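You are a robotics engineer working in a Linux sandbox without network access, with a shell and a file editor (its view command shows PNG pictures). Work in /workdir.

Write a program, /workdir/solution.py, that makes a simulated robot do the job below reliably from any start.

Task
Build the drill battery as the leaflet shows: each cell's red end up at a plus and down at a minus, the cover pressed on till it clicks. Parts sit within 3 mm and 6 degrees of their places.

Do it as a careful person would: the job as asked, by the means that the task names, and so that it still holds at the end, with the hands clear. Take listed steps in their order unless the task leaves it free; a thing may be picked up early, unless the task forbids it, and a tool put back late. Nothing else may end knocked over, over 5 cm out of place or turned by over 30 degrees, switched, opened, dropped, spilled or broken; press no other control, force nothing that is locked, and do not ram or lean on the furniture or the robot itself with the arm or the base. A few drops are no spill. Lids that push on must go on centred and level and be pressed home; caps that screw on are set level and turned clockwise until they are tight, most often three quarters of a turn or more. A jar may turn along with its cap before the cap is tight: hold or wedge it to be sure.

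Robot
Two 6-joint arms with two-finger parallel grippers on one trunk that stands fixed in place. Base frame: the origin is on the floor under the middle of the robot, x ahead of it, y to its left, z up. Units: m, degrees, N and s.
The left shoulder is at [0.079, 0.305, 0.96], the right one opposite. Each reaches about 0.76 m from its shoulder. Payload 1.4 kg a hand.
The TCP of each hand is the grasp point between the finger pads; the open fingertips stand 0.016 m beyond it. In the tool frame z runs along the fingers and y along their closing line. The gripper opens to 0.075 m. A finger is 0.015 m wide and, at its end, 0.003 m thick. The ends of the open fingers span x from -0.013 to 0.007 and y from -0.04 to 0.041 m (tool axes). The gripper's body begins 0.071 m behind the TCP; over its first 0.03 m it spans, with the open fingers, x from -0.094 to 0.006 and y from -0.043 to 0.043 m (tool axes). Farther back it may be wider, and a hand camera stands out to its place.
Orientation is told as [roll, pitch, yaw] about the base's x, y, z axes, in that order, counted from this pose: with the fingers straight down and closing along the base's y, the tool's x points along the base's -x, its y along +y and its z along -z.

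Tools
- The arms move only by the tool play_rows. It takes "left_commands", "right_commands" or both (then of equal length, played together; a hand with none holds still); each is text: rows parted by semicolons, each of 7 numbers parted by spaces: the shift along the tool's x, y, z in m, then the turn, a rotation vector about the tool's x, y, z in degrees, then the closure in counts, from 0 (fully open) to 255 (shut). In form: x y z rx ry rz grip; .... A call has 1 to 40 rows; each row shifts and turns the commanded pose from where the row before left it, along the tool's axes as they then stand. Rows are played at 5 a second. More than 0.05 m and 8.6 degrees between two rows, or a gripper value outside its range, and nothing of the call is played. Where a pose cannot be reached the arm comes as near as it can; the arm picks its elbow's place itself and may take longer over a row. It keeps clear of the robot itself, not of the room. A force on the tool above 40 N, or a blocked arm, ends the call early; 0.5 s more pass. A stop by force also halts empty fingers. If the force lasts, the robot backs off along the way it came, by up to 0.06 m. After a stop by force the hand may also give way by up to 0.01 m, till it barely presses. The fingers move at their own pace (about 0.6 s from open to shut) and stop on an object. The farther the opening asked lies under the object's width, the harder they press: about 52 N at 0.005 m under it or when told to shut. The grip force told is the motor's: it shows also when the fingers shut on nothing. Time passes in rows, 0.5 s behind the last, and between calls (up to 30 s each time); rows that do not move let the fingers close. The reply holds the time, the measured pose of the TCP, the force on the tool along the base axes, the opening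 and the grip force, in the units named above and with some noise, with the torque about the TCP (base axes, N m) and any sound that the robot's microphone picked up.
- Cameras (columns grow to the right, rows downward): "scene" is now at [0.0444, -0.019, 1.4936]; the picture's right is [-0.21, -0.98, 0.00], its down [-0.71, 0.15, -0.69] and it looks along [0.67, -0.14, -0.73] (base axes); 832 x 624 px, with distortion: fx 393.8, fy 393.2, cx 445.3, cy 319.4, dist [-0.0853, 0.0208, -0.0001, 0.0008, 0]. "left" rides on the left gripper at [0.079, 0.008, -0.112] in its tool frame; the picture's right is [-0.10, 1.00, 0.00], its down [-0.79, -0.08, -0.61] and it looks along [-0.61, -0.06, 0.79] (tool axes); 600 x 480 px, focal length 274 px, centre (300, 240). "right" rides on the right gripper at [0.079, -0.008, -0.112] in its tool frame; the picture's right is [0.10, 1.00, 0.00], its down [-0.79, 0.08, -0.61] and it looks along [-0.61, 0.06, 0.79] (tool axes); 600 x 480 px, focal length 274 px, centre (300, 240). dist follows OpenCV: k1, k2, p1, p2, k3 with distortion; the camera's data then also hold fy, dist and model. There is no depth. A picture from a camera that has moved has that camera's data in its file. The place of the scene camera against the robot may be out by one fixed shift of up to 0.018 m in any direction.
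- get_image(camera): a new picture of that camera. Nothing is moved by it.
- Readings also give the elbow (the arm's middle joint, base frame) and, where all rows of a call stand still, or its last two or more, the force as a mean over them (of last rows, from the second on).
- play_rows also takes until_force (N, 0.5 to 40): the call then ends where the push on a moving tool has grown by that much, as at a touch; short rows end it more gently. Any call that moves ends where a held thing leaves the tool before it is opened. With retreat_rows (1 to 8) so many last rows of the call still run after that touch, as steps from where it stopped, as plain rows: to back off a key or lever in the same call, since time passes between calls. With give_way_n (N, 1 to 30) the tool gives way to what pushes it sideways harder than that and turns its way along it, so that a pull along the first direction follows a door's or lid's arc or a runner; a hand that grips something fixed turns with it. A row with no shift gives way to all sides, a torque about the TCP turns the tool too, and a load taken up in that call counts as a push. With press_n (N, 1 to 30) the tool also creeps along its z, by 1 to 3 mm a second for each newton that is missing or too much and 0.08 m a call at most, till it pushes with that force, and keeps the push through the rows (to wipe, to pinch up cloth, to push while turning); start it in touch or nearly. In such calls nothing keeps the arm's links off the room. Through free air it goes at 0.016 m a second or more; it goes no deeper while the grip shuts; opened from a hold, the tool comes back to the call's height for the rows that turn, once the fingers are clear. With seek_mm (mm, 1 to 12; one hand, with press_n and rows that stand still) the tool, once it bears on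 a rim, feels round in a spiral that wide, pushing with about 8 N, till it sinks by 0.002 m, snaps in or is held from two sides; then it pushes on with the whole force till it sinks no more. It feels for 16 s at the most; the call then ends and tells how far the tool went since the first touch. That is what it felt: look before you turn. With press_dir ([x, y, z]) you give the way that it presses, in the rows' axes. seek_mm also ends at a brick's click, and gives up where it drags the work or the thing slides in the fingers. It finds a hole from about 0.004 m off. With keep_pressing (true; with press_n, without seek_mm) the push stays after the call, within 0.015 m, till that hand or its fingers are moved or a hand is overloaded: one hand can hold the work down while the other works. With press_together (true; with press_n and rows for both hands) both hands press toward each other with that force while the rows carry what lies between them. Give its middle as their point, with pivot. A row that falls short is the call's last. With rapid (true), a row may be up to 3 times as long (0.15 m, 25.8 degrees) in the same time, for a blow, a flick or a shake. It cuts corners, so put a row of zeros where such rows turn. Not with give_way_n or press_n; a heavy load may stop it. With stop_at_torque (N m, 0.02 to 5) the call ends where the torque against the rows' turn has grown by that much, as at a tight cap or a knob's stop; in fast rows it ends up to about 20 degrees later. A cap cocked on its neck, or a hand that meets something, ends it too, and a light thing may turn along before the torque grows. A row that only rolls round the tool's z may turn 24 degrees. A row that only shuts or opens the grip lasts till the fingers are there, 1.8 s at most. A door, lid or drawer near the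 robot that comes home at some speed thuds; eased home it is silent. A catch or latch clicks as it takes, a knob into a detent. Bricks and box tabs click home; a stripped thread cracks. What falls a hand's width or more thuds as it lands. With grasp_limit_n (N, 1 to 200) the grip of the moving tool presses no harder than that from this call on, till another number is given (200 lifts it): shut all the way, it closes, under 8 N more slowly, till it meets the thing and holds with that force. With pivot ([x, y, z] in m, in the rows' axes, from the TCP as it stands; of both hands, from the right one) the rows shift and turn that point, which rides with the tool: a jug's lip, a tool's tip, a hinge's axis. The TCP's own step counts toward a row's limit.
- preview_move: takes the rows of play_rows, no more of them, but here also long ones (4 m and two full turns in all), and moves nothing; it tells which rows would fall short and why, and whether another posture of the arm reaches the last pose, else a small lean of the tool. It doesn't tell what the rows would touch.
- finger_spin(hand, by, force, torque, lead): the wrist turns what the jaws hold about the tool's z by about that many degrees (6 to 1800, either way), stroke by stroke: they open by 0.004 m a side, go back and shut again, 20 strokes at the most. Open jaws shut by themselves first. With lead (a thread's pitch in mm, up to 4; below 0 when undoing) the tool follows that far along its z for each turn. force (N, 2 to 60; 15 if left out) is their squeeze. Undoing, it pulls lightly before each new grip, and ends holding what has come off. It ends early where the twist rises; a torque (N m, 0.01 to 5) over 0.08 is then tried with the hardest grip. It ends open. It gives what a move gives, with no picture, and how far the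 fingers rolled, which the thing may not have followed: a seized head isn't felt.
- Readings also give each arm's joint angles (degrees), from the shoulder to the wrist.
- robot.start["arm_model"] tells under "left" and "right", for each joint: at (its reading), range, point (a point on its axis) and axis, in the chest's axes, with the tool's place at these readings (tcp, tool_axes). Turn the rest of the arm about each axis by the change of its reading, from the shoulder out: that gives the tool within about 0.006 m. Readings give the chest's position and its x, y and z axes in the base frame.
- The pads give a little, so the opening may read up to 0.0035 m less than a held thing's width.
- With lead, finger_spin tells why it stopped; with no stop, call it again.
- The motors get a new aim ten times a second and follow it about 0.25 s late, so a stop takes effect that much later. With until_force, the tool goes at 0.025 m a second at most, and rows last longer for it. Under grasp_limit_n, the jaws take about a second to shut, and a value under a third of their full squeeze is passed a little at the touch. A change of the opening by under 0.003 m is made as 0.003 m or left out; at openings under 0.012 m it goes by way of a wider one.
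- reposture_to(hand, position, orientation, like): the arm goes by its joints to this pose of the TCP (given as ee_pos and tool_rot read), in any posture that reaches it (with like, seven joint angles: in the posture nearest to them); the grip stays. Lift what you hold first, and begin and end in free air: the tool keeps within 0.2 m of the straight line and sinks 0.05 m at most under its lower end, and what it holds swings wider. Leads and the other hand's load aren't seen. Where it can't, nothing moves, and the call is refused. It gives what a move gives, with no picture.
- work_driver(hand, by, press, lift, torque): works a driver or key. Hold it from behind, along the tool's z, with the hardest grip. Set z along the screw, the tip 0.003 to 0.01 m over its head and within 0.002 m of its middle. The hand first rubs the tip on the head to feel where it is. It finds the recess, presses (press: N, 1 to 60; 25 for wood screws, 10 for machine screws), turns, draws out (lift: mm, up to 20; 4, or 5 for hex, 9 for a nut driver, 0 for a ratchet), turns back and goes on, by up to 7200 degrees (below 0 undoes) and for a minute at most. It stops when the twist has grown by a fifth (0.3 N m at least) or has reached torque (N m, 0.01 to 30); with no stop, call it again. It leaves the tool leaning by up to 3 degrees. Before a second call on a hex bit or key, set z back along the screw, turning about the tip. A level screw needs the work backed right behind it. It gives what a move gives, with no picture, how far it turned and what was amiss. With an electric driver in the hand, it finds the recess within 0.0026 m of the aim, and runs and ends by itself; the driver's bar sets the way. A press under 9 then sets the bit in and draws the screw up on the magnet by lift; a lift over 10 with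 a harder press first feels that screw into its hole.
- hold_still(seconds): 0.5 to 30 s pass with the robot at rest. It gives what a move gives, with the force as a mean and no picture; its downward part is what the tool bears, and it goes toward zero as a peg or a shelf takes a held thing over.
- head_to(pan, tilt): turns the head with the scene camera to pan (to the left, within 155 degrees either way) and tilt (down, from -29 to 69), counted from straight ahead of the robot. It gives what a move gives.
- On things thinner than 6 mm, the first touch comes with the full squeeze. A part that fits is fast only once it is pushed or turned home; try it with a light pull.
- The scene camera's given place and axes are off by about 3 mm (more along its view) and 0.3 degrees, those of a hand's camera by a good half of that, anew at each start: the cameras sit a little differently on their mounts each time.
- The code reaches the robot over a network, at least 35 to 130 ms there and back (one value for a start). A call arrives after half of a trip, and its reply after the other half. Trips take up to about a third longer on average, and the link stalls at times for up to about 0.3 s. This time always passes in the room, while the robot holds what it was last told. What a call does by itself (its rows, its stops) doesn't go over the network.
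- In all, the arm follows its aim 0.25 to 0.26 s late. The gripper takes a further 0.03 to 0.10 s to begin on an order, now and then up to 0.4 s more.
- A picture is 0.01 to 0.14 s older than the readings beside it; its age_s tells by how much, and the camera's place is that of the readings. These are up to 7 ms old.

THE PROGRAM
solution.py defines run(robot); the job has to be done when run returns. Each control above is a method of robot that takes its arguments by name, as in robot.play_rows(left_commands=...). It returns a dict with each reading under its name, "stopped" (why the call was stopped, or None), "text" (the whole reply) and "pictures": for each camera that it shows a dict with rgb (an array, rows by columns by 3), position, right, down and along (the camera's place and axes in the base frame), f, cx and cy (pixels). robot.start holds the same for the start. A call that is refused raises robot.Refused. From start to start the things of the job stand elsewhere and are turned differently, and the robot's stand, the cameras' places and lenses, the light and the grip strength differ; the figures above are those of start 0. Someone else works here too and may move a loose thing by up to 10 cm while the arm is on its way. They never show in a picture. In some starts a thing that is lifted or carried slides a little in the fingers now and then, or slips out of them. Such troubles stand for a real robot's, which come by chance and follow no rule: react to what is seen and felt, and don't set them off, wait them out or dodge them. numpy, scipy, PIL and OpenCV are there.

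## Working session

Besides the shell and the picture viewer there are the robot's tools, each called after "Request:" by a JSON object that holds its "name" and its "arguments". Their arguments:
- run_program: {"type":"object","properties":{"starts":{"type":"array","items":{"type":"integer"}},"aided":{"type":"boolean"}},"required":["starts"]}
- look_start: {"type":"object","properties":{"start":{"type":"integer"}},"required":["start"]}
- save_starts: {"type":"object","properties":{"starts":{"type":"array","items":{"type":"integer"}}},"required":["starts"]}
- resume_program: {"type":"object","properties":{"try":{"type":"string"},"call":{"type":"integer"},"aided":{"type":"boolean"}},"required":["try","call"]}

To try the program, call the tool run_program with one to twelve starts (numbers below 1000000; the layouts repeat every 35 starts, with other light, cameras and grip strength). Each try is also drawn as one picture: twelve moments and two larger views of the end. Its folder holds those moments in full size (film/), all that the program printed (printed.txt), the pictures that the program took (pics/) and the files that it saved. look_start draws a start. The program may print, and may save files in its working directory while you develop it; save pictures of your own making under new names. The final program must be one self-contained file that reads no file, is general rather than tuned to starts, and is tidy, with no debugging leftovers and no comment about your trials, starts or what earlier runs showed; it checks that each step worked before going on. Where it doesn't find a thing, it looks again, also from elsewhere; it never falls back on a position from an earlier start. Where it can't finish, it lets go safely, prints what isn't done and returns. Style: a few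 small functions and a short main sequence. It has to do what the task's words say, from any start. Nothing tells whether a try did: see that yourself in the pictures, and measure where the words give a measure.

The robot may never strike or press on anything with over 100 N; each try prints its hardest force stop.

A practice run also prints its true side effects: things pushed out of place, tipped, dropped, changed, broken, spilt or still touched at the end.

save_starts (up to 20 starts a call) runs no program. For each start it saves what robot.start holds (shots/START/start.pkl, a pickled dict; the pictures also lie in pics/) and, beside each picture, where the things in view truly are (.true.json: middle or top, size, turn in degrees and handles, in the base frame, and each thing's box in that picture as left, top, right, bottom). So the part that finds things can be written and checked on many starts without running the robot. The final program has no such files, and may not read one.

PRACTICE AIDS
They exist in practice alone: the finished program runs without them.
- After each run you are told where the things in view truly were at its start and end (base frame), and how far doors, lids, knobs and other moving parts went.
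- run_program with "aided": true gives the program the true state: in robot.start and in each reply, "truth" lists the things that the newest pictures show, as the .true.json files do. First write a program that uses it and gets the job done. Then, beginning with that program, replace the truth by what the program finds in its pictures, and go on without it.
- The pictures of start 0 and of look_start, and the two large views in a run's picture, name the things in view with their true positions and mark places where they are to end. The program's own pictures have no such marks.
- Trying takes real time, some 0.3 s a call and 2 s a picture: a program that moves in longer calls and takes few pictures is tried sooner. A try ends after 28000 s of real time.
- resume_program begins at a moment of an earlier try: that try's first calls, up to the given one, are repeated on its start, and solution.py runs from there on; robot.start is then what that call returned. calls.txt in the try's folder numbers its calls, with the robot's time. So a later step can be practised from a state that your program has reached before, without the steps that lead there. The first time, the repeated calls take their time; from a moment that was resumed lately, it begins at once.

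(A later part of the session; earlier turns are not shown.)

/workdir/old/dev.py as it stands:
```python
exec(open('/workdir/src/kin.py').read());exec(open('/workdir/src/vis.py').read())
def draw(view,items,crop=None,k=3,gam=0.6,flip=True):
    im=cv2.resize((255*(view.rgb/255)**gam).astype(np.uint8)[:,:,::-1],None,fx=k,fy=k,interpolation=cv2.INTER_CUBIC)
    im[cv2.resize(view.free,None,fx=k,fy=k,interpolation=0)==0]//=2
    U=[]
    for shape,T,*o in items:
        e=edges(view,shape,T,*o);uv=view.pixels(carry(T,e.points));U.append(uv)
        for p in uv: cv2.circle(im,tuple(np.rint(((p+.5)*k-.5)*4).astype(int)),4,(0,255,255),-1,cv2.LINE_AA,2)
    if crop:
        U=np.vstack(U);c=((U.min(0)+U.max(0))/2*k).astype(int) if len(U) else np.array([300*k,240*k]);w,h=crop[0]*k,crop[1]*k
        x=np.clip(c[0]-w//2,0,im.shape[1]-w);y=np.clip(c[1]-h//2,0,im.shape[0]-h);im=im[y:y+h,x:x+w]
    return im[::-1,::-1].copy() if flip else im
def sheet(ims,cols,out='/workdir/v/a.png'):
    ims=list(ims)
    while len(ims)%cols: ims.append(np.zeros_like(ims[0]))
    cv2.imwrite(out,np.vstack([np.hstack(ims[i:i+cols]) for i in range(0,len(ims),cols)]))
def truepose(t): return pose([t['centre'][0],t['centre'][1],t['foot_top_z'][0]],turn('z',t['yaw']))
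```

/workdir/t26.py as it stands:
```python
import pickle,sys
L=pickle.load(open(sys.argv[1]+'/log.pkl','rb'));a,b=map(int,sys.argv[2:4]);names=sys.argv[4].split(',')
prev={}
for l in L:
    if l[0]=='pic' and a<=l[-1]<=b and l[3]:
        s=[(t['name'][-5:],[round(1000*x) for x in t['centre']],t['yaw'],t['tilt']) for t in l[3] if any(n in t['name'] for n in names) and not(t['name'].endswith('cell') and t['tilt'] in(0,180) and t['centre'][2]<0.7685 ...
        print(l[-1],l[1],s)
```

```bash
cd /workdir && awk -F'[][ ]' '($2>=312 && $2<=460)' runs/027_start85/notes.txt | cut -c1-170 | grep -v -E "travel|rough|chart|survey|reach|grasp|width"; python t26.py runs/027_start85 312 460 case,cover,board | cut -c1-170 | awk 'NR%2==1'
```

```text
[312 551] held cover 0.85 [0. 0. 0. 0. 0. 0.]
[312 551] sight case 0.67 [ 0.9 -0.3  0.1  0.   0.   0. ]
[312 551] aim [ 3.1  0.9 -2.3  0.3 -1.1 -0.2]
[314 553] held cover 0.86 [ 0. -0. -0. -0. -0.  0.]
[314 553] sight case 0.67 [ 0.  -1.   0.3  0.   0.   0.2]
[314 553] aim [ 2.8  0.7 -3.2  0.3 -1.  -0.2]
[316 556] edge 0.0264 OK [ 1.8  1.5 16.6  0.2 -0.7 -0.3] [0.2, -0.5, 2.8]
[317 556] held cover 0.87 [ 0.  0. -0.  0. -0. -0.]
[317 556] sight case 0.63 [ 0.3  1.  -0.3  0.   0.  -0.1]
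[317 556] aim [ 3.5  1.   4.   0.4 -1.4 -0.2]
[324 562] held cover 0.85 [ 0.   0.   0.   0.  -0.1 -0. ]
[324 562] sight case 0.62 [-0.7  0.2  0.6  0.   0.  -0.1]
[324 562] aim [ 2.   0.6 -1.3  0.2 -1.3  0.1]
[328 566] held cover 0.84 [0. 0. 0. 0. 0. 0.]
[328 566] sight case 0.63 [-0.1  0.4 -0.1  0.   0.   0. ]
[328 566] aim [ 2.   0.5 -1.5  0.3 -1.3  0.1]
[331 570] edge 0.008 OK [ 0.9  0.5  1.9  0.3 -1.   0.1] [1.8, -1.0, 6.0]
[332 573] push 16 [ 0.3 -0.2  1.8  0.1 -0.9  0.2] [-1.9, 1.2, 1.2] [-0.25, -0.2, -0.08]
[333 575] push 24 [-0.2 -0.5  1.7 -0.  -0.8  0.3] [2.4, -2.0, 0.6] [-0.22, -0.12, -0.06]
[334 578] push 31 [-0.3 -0.5  2.9  0.1 -0.9  0.3] [-4.0, 3.3, -1.7] [-0.07, -0.13, 0.03]
[335 580] TEXT stopped in row 8 (left hand): the arm was blocked; the commanded pose is now the measured one ['stops so far: 1', 'stopped in row 8 (left hand): the arm wa
[335 580] push 36 [-1.1  1.8  0.7  0.3 -0.7  0.3] [0.2, -0.6, 4.2] [-0.03, 0.0, 0.0]
[335 580] SETBACK the cover does not click
[337 582] TEXT None ['stops so far: 1']
[338 591] TEXT None ['stops so far: 1']
[339 593] TEXT None ['stops so far: 1']
[343 612] TEXT None ['stops so far: 1']
[344 614] TEXT None ['stops so far: 1']
[345 614] held cover 0.76 [ 0.  -0.   0.   0.  -0.1  0. ]
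[345 614] sight case 0.50 [-3.8 -1.9  0.6 -0.3 -0.1 -0.6]
[346 618] TEXT None ['stops so far: 1']
[347 618] held cover 0.75 [ 0.   0.1 -0.   0.1 -0.   0. ]
[347 618] sight case 0.56 [-0.2  0.4 -1.6  0.  -0.   0.1]
[348 621] TEXT None ['stops so far: 1']
[349 621] held cover 0.79 [ 0.  -0.  -0.  -0.1  0.   0. ]
[349 621] sight case 0.61 [ 0.4  1.3 -0.4  0.   0.  -0.1]
[349 621] aim [-1.1 -0.3  0.9  0.1  0.1 -0. ]
[350 624] TEXT None ['stops so far: 1']
[351 625] TEXT None ['stops so far: 1']
[351 625] edge 0.0394 BLOCKED [-1.1 -0.2 40.1  0.1  0.3 -0. ] [2.5, -3.4, 9.4]
[352 642] TEXT None ['the left tool went since the first touch: [0.0003, -0.0003, 0.0007]', 'stops so far: 1']
[352 642] felt STUCK [-4.6 -0.4 40.  -2.6  2.6 -0.3]
[352 642] SETBACK the cover does not go in
[354 643] TEXT None ['stops so far: 1']
[355 652] TEXT None ['stops so far: 1']
[356 654] TEXT None ['stops so far: 1']
[360 669] TEXT None ['stops so far: 1']
[361 669] held cover 0.66 [ 0.1 -0.1  0.1 -0.2 -0.1 -0. ]
[362 671] TEXT None ['stops so far: 1']
[363 673] TEXT None ['stops so far: 1']
[363 673] set down [-1.4 -1.8 -3.5 -0.2  0.   0.3]
[364 674] TEXT None ['stops so far: 1']
[365 675] TEXT None ['stops so far: 1']
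[365 675] == take cover left cost 2.1 0.032 tilt 20 [271.9 180.  739.5  -0.2   0.2 -89.9] [406.1  64.5 763.6   0.    0.  122.6]
[366 678] TEXT None ['stops so far: 1']
[367 678] sight cover 0.91 [-2.9 -2.1 -1.4 -0.   0.6 -0.5]
[368 679] TEXT None ['stops so far: 1']
[369 679] sight cover 0.84 [0.6 0.4 0.2 1.2 0.1 0. ]
[370 681] TEXT None ['stops so far: 1']
[371 682] TEXT None ['stops so far: 1']
[372 684] TEXT None ['stops so far: 1']
[373 684] held cover 0.77 [-0.4  0.   0.1  0.8  0.2 -0. ]
[374 692] TEXT None ['stops so far: 1']
[375 692] held cover 0.59 [-0.  -1.5  0.4 -2.  -0.2  0.1]
[375 692] sight case 0.52 [-5.8 -0.9  1.4  0.6 -0.1  1. ]
[376 695] TEXT None ['stops so far: 1']
[377 695] held cover 0.67 [ 0.   0.1 -0.   0.1  0.  -0. ]
[377 695] sight case 0.08 [12.2 -8.8  5.3 -0.   0.  -2. ]
[377 695] SETBACK the case is not where it was
[379 698] TEXT None ['stops so far: 1']
[380 706] TEXT None ['stops so far: 1']
[381 708] TEXT None ['stops so far: 1']
[385 727] TEXT None ['stops so far: 1']
[386 729] TEXT None ['stops so far: 1']
[387 729] held cover 0.59 [-0.  -0.  -0.   0.   0.   0.1]
[387 729] sight case 0.64 [-5.8 -0.1  1.1  0.8 -0.1 -0.3]
[388 732] TEXT None ['stops so far: 1']
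[389 732] held cover 0.69 [-0.  -0.   0.  -0.   0.1 -0. ]
[389 732] sight case 0.80 [-2.9 -1.4  7.9 -0.  -0.  -0.1]
[390 735] TEXT None ['stops so far: 1']
[391 735] held cover 0.73 [ 0.   0.1 -0.   0.1  0.1 -0. ]
[391 735] sight case 0.09 [11.1 -3.4  7.3 -0.  -0.  -4.6]
[391 735] SETBACK the case is not where it was
[393 737] TEXT None ['stops so far: 1']
[394 746] TEXT None ['stops so far: 1']
[395 747] TEXT None ['stops so far: 1']
[399 764] TEXT None ['stops so far: 1']
[400 764] held cover 0.73 [-0.2  1.3  0.1  1.9  0.4 -0.1]
[401 766] TEXT None ['stops so far: 1']
[402 767] TEXT None ['stops so far: 1']
[403 769] TEXT None ['stops so far: 1']
[403 769] set down [-0.3  1.4 -1.8  0.3  0.   0.2]
[404 770] TEXT None ['stops so far: 1']
[405 772] TEXT None ['stops so far: 1']
[406 776] TEXT None ['stops so far: 1']
[407 776] sight cover 0.91 [20.6  1.1  1.7  2.2 -1.5 -2.5]
[408 779] TEXT None ['stops so far: 1']
[409 779] sight case 0.60 [-9.6 18.8 -1.6  1.6 -1.1 -2.4]
[409 779] errors left [-0.29 -0.22  0.14  1.41 -0.6   1.01  1.96 13.88 -4.01  0.11 -1.67  0.06]
[410 788] TEXT None ['stops so far: 1']
[412 797] TEXT None ['stops so far: 1']
[413 797] sight cover 0.89 [13.3  6.9  6.4 -1.1 -1.1  1.8]
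[414 800] TEXT None ['stops so far: 1']
[415 800] sight case 0.54 [-13.8   4.   -3.8   1.6  -0.6   0.4]
[415 800] errors right [ 0.23 -0.05 -0.03 -2.19  0.04 -0.68 -7.77 10.31 -6.87 -0.16 -1.47  0.17]
[416 810] TEXT None ['stops so far: 1']
[418 811] == take cover left cost 2.1 0.032 tilt 15 [279.5 120.8 740.    0.    0.  -60.2] [405.   63.7 763.6   0.    0.  124.2]
[420 830] TEXT None ['stops so far: 1']
[421 831] TEXT None ['stops so far: 1']
[422 831] sight cover 0.82 [ 4.5 -2.   0.3  1.1 -1.2 -1.8]
[423 833] TEXT None ['stops so far: 1']
[424 833] sight cover 0.84 [ 0.2  0.3 -0.3  0.2  0.1 -0. ]
[425 835] TEXT None ['stops so far: 1']
[426 836] TEXT None ['stops so far: 1']
[427 838] TEXT None ['stops so far: 1']
[428 838] held cover 0.73 [-0.9  1.4  0.6 -0.1  0.   0.3]
[429 847] TEXT None ['stops so far: 1']
[430 847] held cover 0.85 [-0.  0. -0.  0. -0.  0.]
[430 847] sight case 0.52 [-0.6 -4.1  0.4  1.2 -0.5 -0.4]
[431 851] TEXT None ['stops so far: 1']
[432 851] held cover 0.84 [-0.   0.1  0.1  0.   0.  -0. ]
[432 851] sight case 0.53 [-0.   0.3  0.3 -0.1 -0.   0.3]
[433 854] TEXT None ['stops so far: 1']
[434 854] held cover 0.86 [ 0.  0. -0.  0. -0.  0.]
[434 854] sight case 0.52 [ 0.2  0.7 -1.  -0.1  0.  -0. ]
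[434 854] aim [ 0.4 -2.7  0.7  0.1 -0.3 -0.1]
[435 856] TEXT None ['stops so far: 1']
[436 856] held cover 0.86 [-0.  0.  0. -0.  0. -0.]
[436 856] sight case 0.52 [ 0.   0.5  0.8 -0.1  0.  -0.2]
[436 856] aim [ 0.2 -1.6 -1.2  0.4 -0.2  0.2]
[437 858] TEXT None ['stops so far: 1']
[438 858] held cover 0.86 [-0. -0. -0. -0.  0.  0.]
[438 858] sight case 0.53 [-0.2  0.4 -0.2 -0.1  0.   0. ]
[438 858] aim [ 0.1 -0.7 -1.3  0.8 -0.1 -0.1]
[439 861] TEXT None ['stops so far: 1']
[440 863] TEXT None ['stops so far: 1']
[440 863] edge 0.0394 OK [ 0.8 -0.8 28.9  0.7 -0.3 -0.1] [0.5, -0.2, 2.2]
[441 863] held cover 0.82 [ 0.  -0.1 -0.  -0.1  0.   0. ]
[441 863] sight case 0.53 [ 0.2 -0.4 -0.4 -0.1  0.   0. ]
[441 863] aim [ 2.5 -0.  -2.   0.9 -0.9 -0.1]
[442 864] TEXT None ['stops so far: 1']
[443 864] held cover 0.82 [-0. -0. -0.  0. -0.  0.]
[443 864] sight case 0.54 [-0.4 -0.9  0.5 -0.1  0.   0.1]
[443 864] aim [ 2.   0.2 -2.3  0.9 -0.7  0.2]
[444 867] TEXT None ['stops so far: 1']
[445 868] TEXT None ['stops so far: 1']
[445 868] edge 0.0264 OK [ 1.8  0.6 17.7  0.9 -0.6  0.1] [0.1, -0.4, 2.5]
[446 869] TEXT None ['stops so far: 1']
[447 869] held cover 0.91 [ 0.   0.   0.  -0.   0.1 -0. ]
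[447 869] sight case 0.69 [ 0.1  0.4  0.5 -0.1  0.   0.1]
[447 869] aim [ 1.6  1.8 -4.2  0.6 -0.5 -0.2]
[448 871] TEXT None ['stops so far: 1']
[449 872] TEXT None ['stops so far: 1']
[450 873] TEXT None ['stops so far: 1']
[451 873] held cover 0.92 [-0. -0. -0. -0. -0.  0.]
[451 873] sight case 0.70 [ 0.3 -0.4 -0.2 -0.   0.  -0.1]
[451 873] aim [ 1.1  1.3 -3.   0.6 -0.3 -0.2]
[452 874] TEXT None ['stops so far: 1']
[453 874] held cover 0.91 [ 0. -0. -0. -0.  0. -0.]
[453 874] sight case 0.60 [-0.  -0.   0.1 -0.   0.   0.1]
[453 874] aim [ 1.2  0.5 -2.8  0.3 -0.4 -0.2]
[454 876] TEXT None ['stops so far: 1']
[455 878] TEXT None ['stops so far: 1']
[455 878] edge 0.008 OK [ 0.   0.8  0.9  0.2 -0.2 -0.3] [2.7, -0.8, 4.1]
[456 880] TEXT None ['heard: snap', 'stops so far: 1']
[456 880] push 16 [-0.2 -0.9  0.4 -0.1 -0.  -0.2] [-1.9, 1.1, -0.8] [-0.32, -0.48, -0.03]
[457 881] TEXT None ['stops so far: 1']
[458 883] TEXT None ['stops so far: 1']
[459 883] sight case 0.86 [ 0.4 -1.3 -0.1 -0.1  0.1 -0.1]
[459 883] inspect cover [0.86 0.51 0.62 0.2 ]
[460 893] TEXT None ['stops so far: 1']
312 left [(' case', [408, 52, 771], 123.0, 0), ('board', [408, 52, 815], 124.0, 0), ('cover', [408, 52, 825], 123.0, 1)]
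317 left [(' case', [408, 52, 771], 123.0, 0), ('board', [408, 52, 815], 123.0, 0), ('cover', [408, 52, 813], 123.0, 1)]
328 left [(' case', [408, 52, 771], 123.0, 0), ('board', [409, 51, 815], 123.0, 0), ('cover', [409, 51, 807], 123.0, 1)]
345 left [(' case', [409, 51, 771], 124.0, 0), ('board', [409, 50, 815], 124.0, 0), ('cover', [373, 31, 890], 124.0, 2)]
349 left [(' case', [409, 51, 771], 124.0, 0), ('board', [409, 50, 815], 124.0, 0), ('cover', [411, 48, 841], 123.0, 1)]
361 left [(' case', [410, 51, 771], 124.0, 0), ('board', [411, 51, 815], 124.0, 0), ('cover', [276, 166, 834], -90.0, 1)]
369 left [(' case', [410, 51, 771], 124.0, 0), ('board', [411, 51, 815], 124.0, 0), ('cover', [275, 168, 770], -90.0, 0)]
375 left [(' case', [410, 51, 771], 124.0, 0), ('board', [411, 51, 815], 124.0, 0), ('cover', [375, 34, 888], 123.0, 2)]
383 scene [(' case', [410, 51, 771], 124.0, 0), ('board', [411, 51, 815], 124.0, 0), ('cover', [247, 478, 975], -38.0, 27)]
389 left [(' case', [410, 51, 771], 124.0, 0), ('board', [411, 51, 815], 124.0, 0), ('cover', [411, 49, 882], 124.0, 1)]
397 scene [(' case', [410, 51, 771], 124.0, 0), ('board', [411, 51, 815], 124.0, 0), ('cover', [246, 477, 977], -38.0, 27)]
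407 left [(' case', [410, 51, 771], 124.0, 0), ('board', [411, 51, 815], 124.0, 0), ('cover', [284, 106, 772], -61.0, 2)]
413 right [(' case', [410, 51, 771], 124.0, 0), ('board', [411, 51, 815], 124.0, 0), ('cover', [284, 106, 772], -61.0, 2)]
418 scene [(' case', [410, 51, 771], 124.0, 0), ('board', [411, 51, 815], 124.0, 0), ('cover', [284, 106, 772], -61.0, 2)]
424 left [(' case', [410, 51, 771], 124.0, 0), ('board', [411, 51, 815], 124.0, 0), ('cover', [284, 106, 772], -61.0, 2)]
430 left [(' case', [410, 51, 771], 124.0, 0), ('board', [411, 51, 815], 124.0, 0), ('cover', [433, 69, 891], 124.0, 0)]
434 left [(' case', [410, 51, 771], 124.0, 0), ('board', [411, 51, 815], 124.0, 0), ('cover', [414, 52, 840], 124.0, 0)]
438 left [(' case', [410, 51, 771], 124.0, 0), ('board', [411, 51, 815], 124.0, 0), ('cover', [412, 51, 839], 124.0, 1)]
443 left [(' case', [410, 51, 771], 124.0, 0), ('board', [410, 51, 815], 124.0, 0), ('cover', [411, 51, 825], 124.0, 1)]
451 left [(' case', [410, 51, 771], 124.0, 0), ('board', [410, 51, 815], 124.0, 0), ('cover', [410, 50, 806], 124.0, 1)]
459 left [(' case', [410, 51, 771], 124.0, 0), ('board', [410, 50, 815], 124.0, 0), ('cover', [410, 51, 796], 124.0, 0)]
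```

```bash
cd /workdir && cat t9.py; python t9.py runs/027_start85 375 377 387 389 391 349
```

```text
from dev import *
# t9.py RUN:call ... ; draws logged fits
ims=[];Ls={}
for a in sys.argv[1:]:
    if a.startswith('runs'): r=a;Ls.setdefault(r,fits(load(r)));continue
    c=int(a);G=[f for f in Ls[r] if f['call']==c];v=view_of(G[0])
    items=[(thing_of(f).shape(),f['fit'].pose) for f in G]
    ims.append(label(draw(v,items[:1] if os.environ.get('ONE') else items,(210,200) if os.environ.get('ONE') else (320,240),3 if os.environ.get('ONE') else 2),c))
sheet(ims,2)
```

View /workdir/v/a.png

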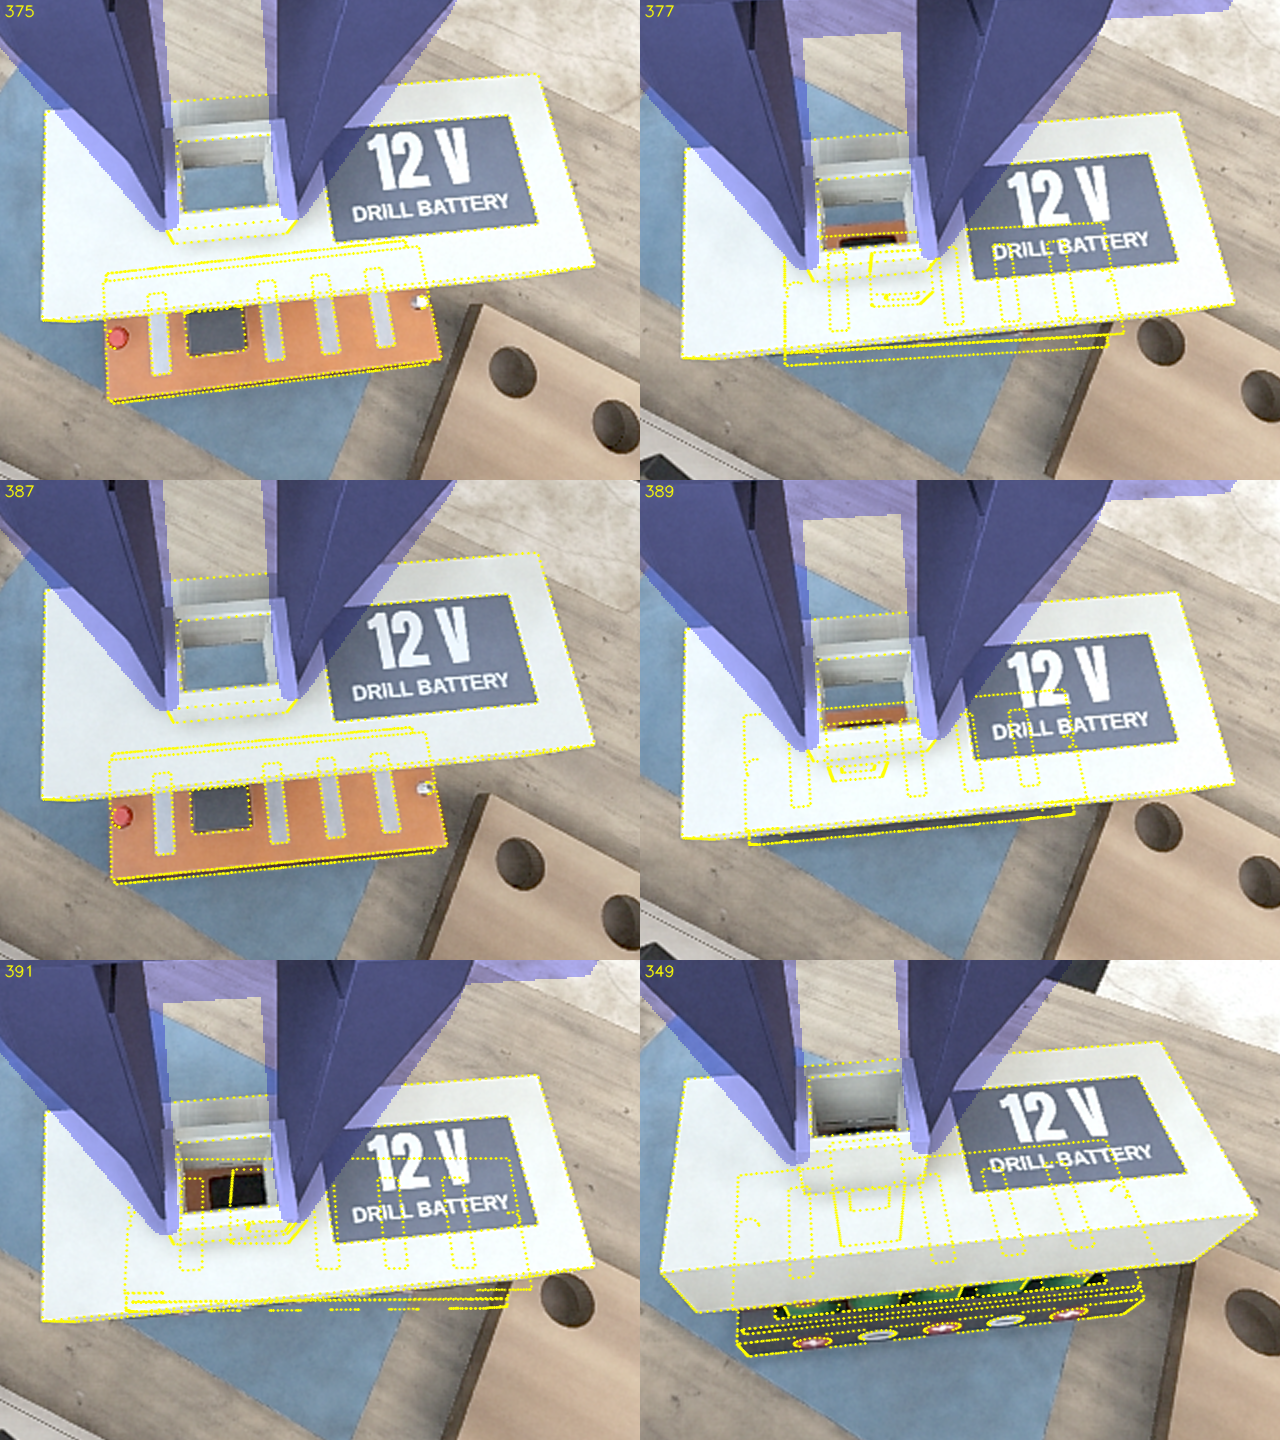

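```bash
cd /workdir && for d in runs/02[3-7]_*; do grep -E "edge 0.008|push |heard: snap" $d/notes.txt | sed -E 's/^\[[0-9]+ [0-9]+\] //; s/TEXT.*snap.*/SNAP/; s/ +/ /g' | awk -v d=${d:5} 'BEGIN{printf "%s ",d} /^edge/{sub(/\] .*/,"]"); printf "%s ", $0} /SNAP/{printf "SNAP "} /^push/{printf "p%s(z%s ry%s) ", $2, $(NF-9), $(NF-7)} END{print ""}'; done | cut -c1-200; grep -h -A3 "BLOCKED" runs/02*/notes.txt | grep -E "BLOCKED|TEXT|STUCK" | grep -v "stops so far: .'\]$" | python -c "
import sys,re
cur=None
for l in sys.stdin:
    l=l.strip()
    if 'BLOCKED' in l:
        if cur: print(cur)
        cur=re.sub(r'\s+',' ',l.split('edge')[-1].replace('BLOCKED',''))[:40]
    elif 'STUCK' in l: cur+=' | STUCK '+re.sub(r'\s+',' ',l.split('STUCK')[1])
    elif 'TEXT' in l: cur+=' | '+re.sub(r'^.*?TEXT (stopped in row \d \(\w+ hand\): )?','',l)[:30]
print(cur)
" | sort
```

```text
023_start1 
023_start11 edge 0.008 OK [-0.4 -0.3 0.8 0.8 -0.2 -0.1] SNAP p16(z0.5 ry-0.1) 
023_start13 edge 0.008 OK [ 0.4 0.2 1. 0.5 0.9 -0. ] SNAP p16(z0.4 ry0.) 
023_start18 
023_start19 edge 0.008 OK [-0.5 0.5 2.2 0.2 1.3 0.2] SNAP p16(z-0.7 ry1.5) 
023_start6 edge 0.008 OK [-2.2 -0.3 2.2 -1. -0.4 0. ] SNAP p16(z1.7 ry-0.3) 
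024_start35 edge 0.008 OK [-0.3 -0.3 1.8 1.3 0.7 0.2] SNAP p16(z0.1 ry0.6) 
024_start37 p16(z2.8 ry-0.6) p24(z1.5 ry-0.3) SNAP p31(z-1.1 ry0.2) 
024_start39 edge 0.008 OK [-0.9 0.6 1.5 -0.3 -0.2 -0.3] SNAP p16(z1. ry-0.3) 
024_start42 edge 0.008 OK [-0.7 1.2 1.2 -0.4 0. -0. ] SNAP p16(z-0.3 ry-0.) 
024_start43 edge 0.008 OK [ 0.4 0.2 1.3 -1. -0.1 -0.1] SNAP p16(z-0.7 ry-0.) 
024_start47 edge 0.008 OK [-0.9 0.7 2.2 -0.4 1.2 0. ] p16(z1.4 ry1.2) SNAP p24(z-0.4 ry1.3) 
025_start40 edge 0.008 OK [-1.2 0.1 1.4 -0.7 -0.1 0.1] SNAP p16(z0.7 ry0.1) 
025_start44 edge 0.008 OK [-0.8 0.1 1.1 -1. 0.1 0.1] SNAP p16(z0.5 ry-0.1) 
025_start49 
025_start50 SNAP p16(z0.2 ry1.3) 
025_start51 edge 0.008 OK [ 0.3 -0.1 0.9 -0.7 0.1 0.1] SNAP p16(z0.7 ry-0.1) 
025_start53 
026_start75 
026_start82 edge 0.008 OK [ 0.3 -0.3 1.4 -0. 0.4 0.1] SNAP p16(z0.6 ry0.3) 
026_start84 
026_start85 edge 0.008 OK [-0.3 0.5 1.8 0.2 1.3 0.1] p16(z0.2 ry0.) SNAP p24(z-0.7 ry1.3) 
026_start87 SNAP p16(z0.7 ry-0.4) 
026_start88 edge 0.008 OK [-0. -0.7 2.7 0.3 1.2 -0.2] p16(z2.2 ry0.9) SNAP p24(z0.4 ry0.9) 
027_start70 edge 0.008 OK [-0.5 -0.9 2.3 1.2 0.7 -0.1] SNAP p16(z0.7 ry0.5) 
027_start71 edge 0.008 OK [0.3 0.9 0.9 0.9 0.9 0.1] SNAP p16(z-0.1 ry0.8) 
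027_start72 edge 0.008 OK [-0.1 0.1 1. -0. -0.1 -0. ] p16(z1.6 ry-0.3) SNAP p24(z0.8 ry-0.3) 
027_start73 edge 0.008 OK [-0.4 -0.3 3.4 0.3 1.5 -0.1] p16(z2.4 ry1.4) SNAP p24(z1.2 ry1.4) 
027_start74 edge 0.008 OK [ 0.1 -0.1 1.4 -0.8 0.4 -0.3] SNAP p16(z0.4 ry0.2) 
027_start76 edge 0.008 OK [ 0.3 0.1 1.2 -1.1 0.1 -0.1] SNAP p16(z-0.9 ry-0.) 
027_start77 edge 0.008 OK [-0.4 0.6 1.3 -0.2 0.2 0. ] SNAP p16(z0. ry-0.) 
027_start78 edge 0.008 OK [-1.4 -0.6 1.7 -1.3 -0.2 0. ] SNAP p16(z0.7 ry-0.2) 
027_start84 edge 0.008 BLOCKED [-0.3 -1.3 6.8 -1.2 0.1 0.3] SNAP p16(z0.1 ry0.8) 
027_start85 edge 0.008 OK [ 0.9 0.5 1.9 0.3 -1. 0.1] p16(z1.8 ry-0.9) p24(z1.7 ry-0.8) p31(z2.9 ry-0.9) p36(z0.7 ry-0.7) edge 0.008 OK [ 0. 0.8 0.9 0.2 -0.2 -0.3] SNAP p16(z0.4 ry-0.) 
 0.008 [-0.3 -1.3 6.8 -1.2 0.1 0.3] [1.6 | it sank and bears again, or is | None ['heard: snap']
 0.009 [ 0.1 -0.4 7.4 -0.2 -0.3 0.1] [4. | None ['the left tool went sinc | STUCK  [ 1.4 -1.2 0.4 -2.7 -1.8 0.6]
 0.009 [ 0.1 -1.7 8.9 0.3 -0.1 0.4] [1.4 | None ['the left tool went sinc | STUCK  [ 1.7 -2.4 8.1 -2.6 0.3 0.7]
 0.009 [-2.2 -3.6 9.8 -0.8 0.2 -0. ] [-0 | None ['the left tool went sinc | STUCK  [ -5.6 -12.7 9.3 -9.7 1.6 3.4]
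 0.009 [-2.2 -5.3 9.4 -1.5 0.2 -0.1] [-0 | None ['the left tool went sinc | STUCK  [ 2. -16.9 9.1 -9. 1.9 3.1]
 0.009 [-6.3 2.2 10.9 -1. -0.7 -0.8] [-0 | None ['the left tool went sinc
 0.0258 [ 12.1 19.5 25. 0.8 -0.1 -27.3]  | None ['the left tool went sinc | STUCK  [ 30.9 14.5 22.5 0.8 -5.8 -27.7] [0.8, -2.9, 7.2]
 0.0258 [-0.2 10.3 26.3 -0.4 -0.2 -3. ]  | None ['the left tool went sinc | STUCK  [ 1.6 8.5 26.5 0.3 -2.3 -2.5] [5.1, -1.6, 11.5]
 0.0258 [-1. -0.1 27. -0.1 -0.1 0.2] [0. | it sank and bears again, or is
 0.0258 [-1.6 -0.4 23.3 0.9 0.9 -1.8] [- | it sank and bears again, or is
 0.0258 [-1.6 0.6 23.1 0.1 0.1 2.8] [-0. | None ['the right tool went sin | STUCK  [ 1.3 2.8 -1.5 1.6 -5. 2.8]
 0.0258 [-2.6 0.4 24.4 -0.3 0.5 0.3] [-4 | it sank and bears again, or is
 0.0258 [-4. 1.2 24.2 0.2 0.2 0.6] [2.5, | it sank and bears again, or is
 0.0394 [ 0.4 1. 38.6 0.4 -0.1 -0.4] [5. | None ['the right tool went sin | STUCK  [ 2.7 4.7 39.6 4.1 -1.5 -0.8]
 0.0394 [ 1.5 0.9 38.7 -0. -0. 0.4] [2.3 | it sank and bears again, or is
 0.0394 [-0.2 -0.7 39.1 -0.1 -0.2 0.3] [ | None ['the right tool went sin | STUCK  [ 2. -1.8 41. -1.8 -2.7 0.3]
 0.0394 [-0.3 -0.7 39.7 -0.7 -0.5 0.1] [ | it sank and bears again, or is
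 0.0394 [-0.4 2.4 38.4 1.3 0.1 0.2] [5.8 | it sank and bears again, or is
 0.0394 [-0.5 1.6 39. 0.5 0.3 -0.1] [2.3 | it sank and bears again, or is | None ['heard: snap']
 0.0394 [-0.8 -0.9 39.1 -0. 0.1 -0.5] [6 | it sank and bears again, or is | None ['heard: snap']
 0.0394 [-1.1 -0.2 40.1 0.1 0.3 -0. ] [2 | STUCK  [-4.6 -0.4 40. -2.6 2.6 -0.3]
 0.0394 [-2.4 0.4 39. 0.4 -0.1 -0. ] [6. | it sank and bears again, or is | None ['heard: snap']
 0.043 [ -3.2 -16.1 41.3 11.7 -1.7 2.9]  | it sank and bears again, or is
 0.043 [ 0.6 0.7 42.6 0.3 -0.7 0.3] [6.1 | None ['the right tool went sin | STUCK  [ 2.8 0.6 42.2 2.8 -3.8 1.2]
 0.043 [ 3.6 -19.3 39.9 3.6 -0.3 13. ] [ | None ['the left tool went sinc | STUCK  [ 2.6 -18. 40. 5.3 -0.7 13. ] [0.2, -1.5, 9.6]
 0.043 [ 3.9 -7. 46.8 -2.2 0. -2.2] [3.5 | it sank and bears again, or is
 0.043 [ 4.7 13.4 43.2 3.2 -0.6 -0.1] [1 | None ['the left tool went sinc | STUCK  [ 6.9 14.5 42.8 5.3 -1.7 -0.3]
 0.043 [ 4.9 12. 42.3 2.3 -1.1 5. ] [0.1 | None ['the right tool went sin | STUCK  [ 9.1 20.6 25.2 5.2 -2.5 5.1]
 0.043 [ 5.4 2.5 47.2 -0.2 -1.8 1.7] [-0 | None ['the left tool went sinc | STUCK  [17. 4. 47.5 0.9 -6.4 1. ]
 0.043 [ 7.5 -9.4 42.3 -2.2 -2.4 0. ] [1 | None ['the left tool went sinc | STUCK  [ 15.3 -19.4 25.4 -5. -6.9 0.4]
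 0.043 [ 8.4 6.5 46.5 1.2 -2.5 -0.1] [0. | it sank and bears again, or is
 0.043 [ 9.6 -0.1 46.8 0.7 -2.6 -0.3] [3 | it sank and bears again, or is
 0.043 [-0.1 15.3 39.1 2. -0.5 3.9] [0.3 | None ['the right tool went sin | STUCK  [-0.1 24.4 24.2 5.1 -3.4 3.3]
 0.043 [-0.2 13.5 43.2 3.2 -0. -0.1] [-0 | None ['the left tool went sinc | STUCK  [ 2.2 14.9 42.7 5.1 -1.1 -0.3]
 0.043 [-1.3 8.3 40. 1.5 -0.2 -0.3] [1.2 | None ['the right tool went sin | STUCK  [-4.2 21.3 21.8 4.5 1.8 -0.6]
 0.043 [11.9 -0.4 47.6 0.5 -3.1 -0. ] [1 | None ['the left tool went sinc | STUCK  [ 36.4 -0.2 46.7 0.7 -10.8 0.2]
 0.043 [12.3 -2. 42.5 -1. -3.1 0. ] [1.7 | None ['the right tool went sin | STUCK  [ 26.6 -4.4 22.8 -2.5 -16.7 1.7]
 0.043 [12.3 -2.9 43.5 -0.9 -2.4 -3.4] [ | None ['the left tool went sinc | STUCK  [13.9 -5.5 43.2 -1.9 -6.4 -3.2]
 0.043 [12.6 -2.8 42.5 -0.8 -3.1 0.2] [0 | None ['the right tool went sin | STUCK  [ 27.3 -2.8 24.6 -1.9 -15.9 1.7]
 0.043 [13.7 -4. 41.1 -0.7 -3.3 0. ] [-0 | None ['the right tool went sin | STUCK  [ 27.3 -3.6 25.1 -1.7 -15.6 1.6]
 0.043 [13.7 -4.1 42.8 -0.8 -3.1 0.3] [- | None ['the left tool went sinc | STUCK  [ 17.5 -6.2 41.9 -2.2 -10.1 1.6]
```

```bash
cd /workdir && ls && wc -l parts/*.py && cat parts/f_plan.py
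```

```text
build.py
cal.py
cal2.py
cal3.py
cal4.py
cal5.py
cal6.py
dev.py
e1.py
e2.py
e21.py
e22.py
e23.py
e24.py
e3.py
ed.py
heads.py
kin0.py
lying.py
mlog.py
mont.py
old
parts
pics
runs
shots
sm.sh
solution.py
src
start0
stats.py
t1.py
t10.py
t11.py
t12.py
t13.py
t14.py
t15.py
t16.py
t17.py
t18.py
t19.py
t2.py
t20.py
t21.py
t22.py
t23.py
t24.py
t25.py
t26.py
t27.py
t28.py
t29.py
t3.py
t30.py
t31.py
t32.py
t33.py
t34.py
t35.py
t36.py
t37.py
t38.py
t4.py
t40.py
t41.py
t42.py
t43.py
t44.py
t45.py
t46.py
t47.py
t48.py
t49.py
t5.py
t50.py
t51.py
t52.py
t53.py
t54.py
t55.py
t56.py
t57.py
t58.py
t59.py
t6.py
t60.py
t61.py
t62.py
t63.py
t64.py
t65.py
t7.py
t8.py
t9.py
truths.py
v
worlds.py
x_cam.py
x_drop.py
x_drop2.py
x_pulse.py
x_seek.py
x_survey.py
x_sync.py
  117 parts/a_geometry.py
  128 parts/b_shapes.py
  208 parts/c_vision.py
  180 parts/d_arm.py
  178 parts/e_survey.py
  158 parts/f_plan.py
  504 parts/g_job.py
   41 parts/z_debug.py
 1514 total
# ---------------------------------------------------------------- planning grips and ways

Grip = namedtuple("Grip", "grasps costs width opening")
Plan = namedtuple("Plan", "cost arm grip grasp start goal")
NO_PLAN = Plan(np.inf, None, None, None, None, None)

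TILTS = np.r_[-45:55:5, 55:66:2.5]
SPINS = np.arange(0, 360, 15)
LIFT = 0.06
ABOVE = (0, LIFT)
TIPS = shift(z=-0.008)


def grip_at(x, z, heading, width, opening):
    """Tool poses in a part's frame, from above at every tilt, with the fingers' ends on a point of the part."""
    grasps = shift(x / 1000, 0, z / 1000) @ turn("z", heading) @ turn("y", -TILTS) @ DOWN @ TIPS
    return Grip(grasps, ((TILTS - 10) / 35) ** 2 + 0.7 * (width < 0.01), width, opening)


GRIPS = {
    CASE.name: [grip_at(0, 19, heading, 0.060, 0.075) for heading in (0, 180)]
    + [grip_at(x, 45, heading, width, 0.032) for x, width in ((-68, 0.008), (68, 0.005)) for heading in SPINS[::2]],
    BOARD.name: [grip_at(-25, 36, heading, 0.021, 0.044) for heading in (90, 270)],
    COVER.name: [grip_at(-25, 52, heading, 0.032, 0.054) for heading in (90, 270)],
}


def cell_grip(grasps, cost, width, opening):
    """A grip on a cell; it costs more where the hand's camera would see the cell end on."""
    end_on = norm(carry(grasps, [LENS])[:, 0, :2], axis=1) < 0.02
    return Grip(grasps, cost + 5 * end_on, width, opening)


STANDING_CELL_GRIPS = [cell_grip(*grip_at(0, 38, 0, 0.022, 0.046))]
FALLEN_CELL_GRIPS = STANDING_CELL_GRIPS + [
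    cell_grip(CENTRE @ turn("y", np.arange(0, 360, 10)) @ TIPS, 1, 0.022, 0.046),
    cell_grip(CENTRE @ turn("x", np.array([90, -90])) @ TIPS, 1, CELL_LENGTH, 0.064)]
CRAMPED_CELL_GRIPS = [
    cell_grip(shift(0, aside, z) @ turn("y", np.arange(0, 360, 15)) @ shift(z=-0.011), cost, 0.022, 0.031)
    for aside, cost in ((0, 6), (-0.006, 8), (0.006, 8)) for z in np.linspace(0.006, 0.037, 5)
] + [cell_grip(CENTRE @ turn("x", np.array([90, -90])) @ shift(aside, 0, -0.014), 6, CELL_LENGTH, 0.056)
     for aside in (-0.007, 0.007)]


def hand_balls(width):
    """Centres (tool frame) and radii of balls that stand for the hand."""
    fingers_ = [a + share * (b - a) for f in fingers(width) for a, b in f[[(0, 4), (1, 5), (2, 9), (3, 10)], :]
                for share in (0, 0.12, 0.3, 0.6, 1)]
    body = list(product((-0.094, -0.042, 0.01), (-0.046 - width / 2, -0.03, 0.03, 0.046 + width / 2), [-0.071]))
    bulk = [LENS, (0.04, 0, -0.125), (-0.044, 0, -0.13), (-0.044, 0, -0.19)]
    return np.vstack([fingers_, body, bulk]), np.r_[np.zeros(len(fingers_) + len(body)), 0.018, 0.02, 0.05, 0.05]


def clearance(tools, width, solids, load=()):
    """The least gap between the hand (with the load's points) and the solids or the bench, for each tool pose.

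    Low down, where a cell block may stand, the gap to the bench counts for less; fingertips may just brush it.
    """
    centres, radii = hand_balls(width)
    points = carry(tools, np.vstack([centres, *load]))
    radii = np.pad(radii, (0, points.shape[-2] - len(radii)))
    gaps = points[..., 2] - radii - BENCH
    gaps = np.maximum(gaps - BLOCK_HEIGHT, 0.25 * gaps + 0.0015 * (radii == 0))
    for solid in solids:
        near = distance(tools[..., :3, 3], solid) < 0.2
        gaps[near] = np.minimum(gaps[near], distance(points[near], solid) - radii)
    return gaps.min(-1)


def strain(arm, tools, slack):
    """How near tool poses bring the joints to their limits; infinite beyond them."""
    q = arm.joints(tools)
    room = np.minimum(q - LOWEST, HIGHEST - q) + slack
    twisted = 0.4 * ((q[..., 4] - 90) / 90) ** 2 + 0.2 * (q[..., 5] / 110) ** 2
    stretched = ((55 - q[..., 2]).clip(0) / 22) ** 2
    shunned = sum(0.7 * np.exp(-(norm(q - posture, axis=-1) / 25) ** 2) for posture in arm.shunned)
    return np.where(room.min(-1) > 0, np.exp(-room / 8).sum(-1) + twisted + stretched + shunned, np.inf)


def backed(tools, away, up):
    """Tool poses raised by up, and moved level by away in the sense in which the hand's camera looks.

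    They rise at right angles to the fingers' closing line.
    """
    ahead, closing = unit(tools[..., :3, :3] @ -LENS * [1, 1, 0]), tools[..., :3, 1]
    step = away * ahead + up * unit([0, 0, 1] - closing[..., 2:] * closing)
    return shift(*np.moveaxis(step, -1, 0)) @ tools


def stance_cost(arm, tools, lookout, width, solids, slack=0):
    """The cost of coming down to each tool pose from the lookout; slack forgives so many degrees and millimetres."""
    cost = np.maximum(strain(arm, tools, slack), strain(arm, backed(tools, *lookout), slack))
    cost += (tools[..., 2, 1] / 0.45) ** 2
    able = np.isfinite(cost)
    if solids and able.any():
        gap = np.min([clearance(backed(tools[able], *at), width, solids) for at in ((0, 0), (0, 0.02), lookout)], 0)
        gap += slack / 1000
        cost[able] += np.where(gap > 0.001, 3 * np.exp(-gap / 0.005), np.inf)
    return cost


def spun(kind, poses):
    """The poses, and for a cell also each of them turned about its own axis."""
    return (np.reshape(poses, (-1, 1, 4, 4)) @ turn("z", SPINS if kind in CELLS else np.zeros(1))).reshape(-1, 4, 4)


def plan_transfers(arms, kind, start, goals, lookout, solids):
    """For each goal, the cheapest arm and grip that take a part there from start."""
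    starts, ends = spun(kind, start), spun(kind, goals)
    grips = GRIPS.get(kind.name, STANDING_CELL_GRIPS if upright(start) and upright(goals[0]) else FALLEN_CELL_GRIPS)
    plans = [NO_PLAN] * len(goals)
    for grip, arm in product(grips + CRAMPED_CELL_GRIPS * (kind in CELLS), arms):
        if grip.costs.min() > costs(plans).min():
            continue
        taking = stance_cost(arm, starts[:, None] @ grip.grasps, ABOVE, grip.opening, solids) + grip.costs
        able = np.isfinite(taking.min(0))
        if not able.any():
            continue
        taking, grasps = taking[:, able], grip.grasps[able]
        total = stance_cost(arm, ends[:, None] @ grasps, lookout, grip.width + 0.01, solids) + taking.min(0)
        for n, table in enumerate(np.split(total, len(goals))):
            spin, k = np.unravel_index(table.argmin(), table.shape)
            if table[spin, k] < plans[n].cost:
                first, last = starts[taking[:, k].argmin()], ends[n * len(starts) + spin]
                plans[n] = Plan(table[spin, k], arm, grip, grasps[k], first, last)
    return plans


def costs(plans):
    return np.array([plan.cost for plan in plans])


def seating_costs(arms, kind, goals, lookout, solids):
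    """For each goal, the cost of bringing a larger part there in the grip that suits best."""
    return np.min([stance_cost(arm, goals[:, None] @ grip.grasps, lookout, grip.width + 0.01, solids) + grip.costs
                   for arm, grip in product(arms, GRIPS[kind.name])], (0, 2))


def plan_relay(arms, thing, goal, lookout, stands, solids):
    """The first leg of a part's best way to the goal.

    That way is straight, or stands the part on one of the stands first; a fallen cell may be laid there before that.
    """
    def legs(start, goals, lookout=ABOVE):
        return plan_transfers(arms, thing.kind, start, goals, lookout, solids)

    plans = legs(thing.pose, [goal], lookout) if upright(thing.pose) else [NO_PLAN]
    if plans[0].cost < 3.3 or not len(stands):
        return plans[0]
    onward = costs([legs(stand, [goal], lookout)[0] for stand in stands])
    plans += legs(thing.pose, stands)
    rest = np.r_[0.5 * plans[0].cost, onward]
    if thing.kind in CELLS and not upright(thing.pose):
        stand = stands[onward.argmin()]
        beds = np.vstack(stands[::len(stands) // 5 + 1, None] @ turn("z", SPINS[::2]) @ LYING)
        plans += legs(thing.pose, beds)
        rest = np.r_[rest, onward.min() + 0.5 * costs(legs(stand, beds))]
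    return plans[np.argmin(0.5 * costs(plans) + rest)]
```

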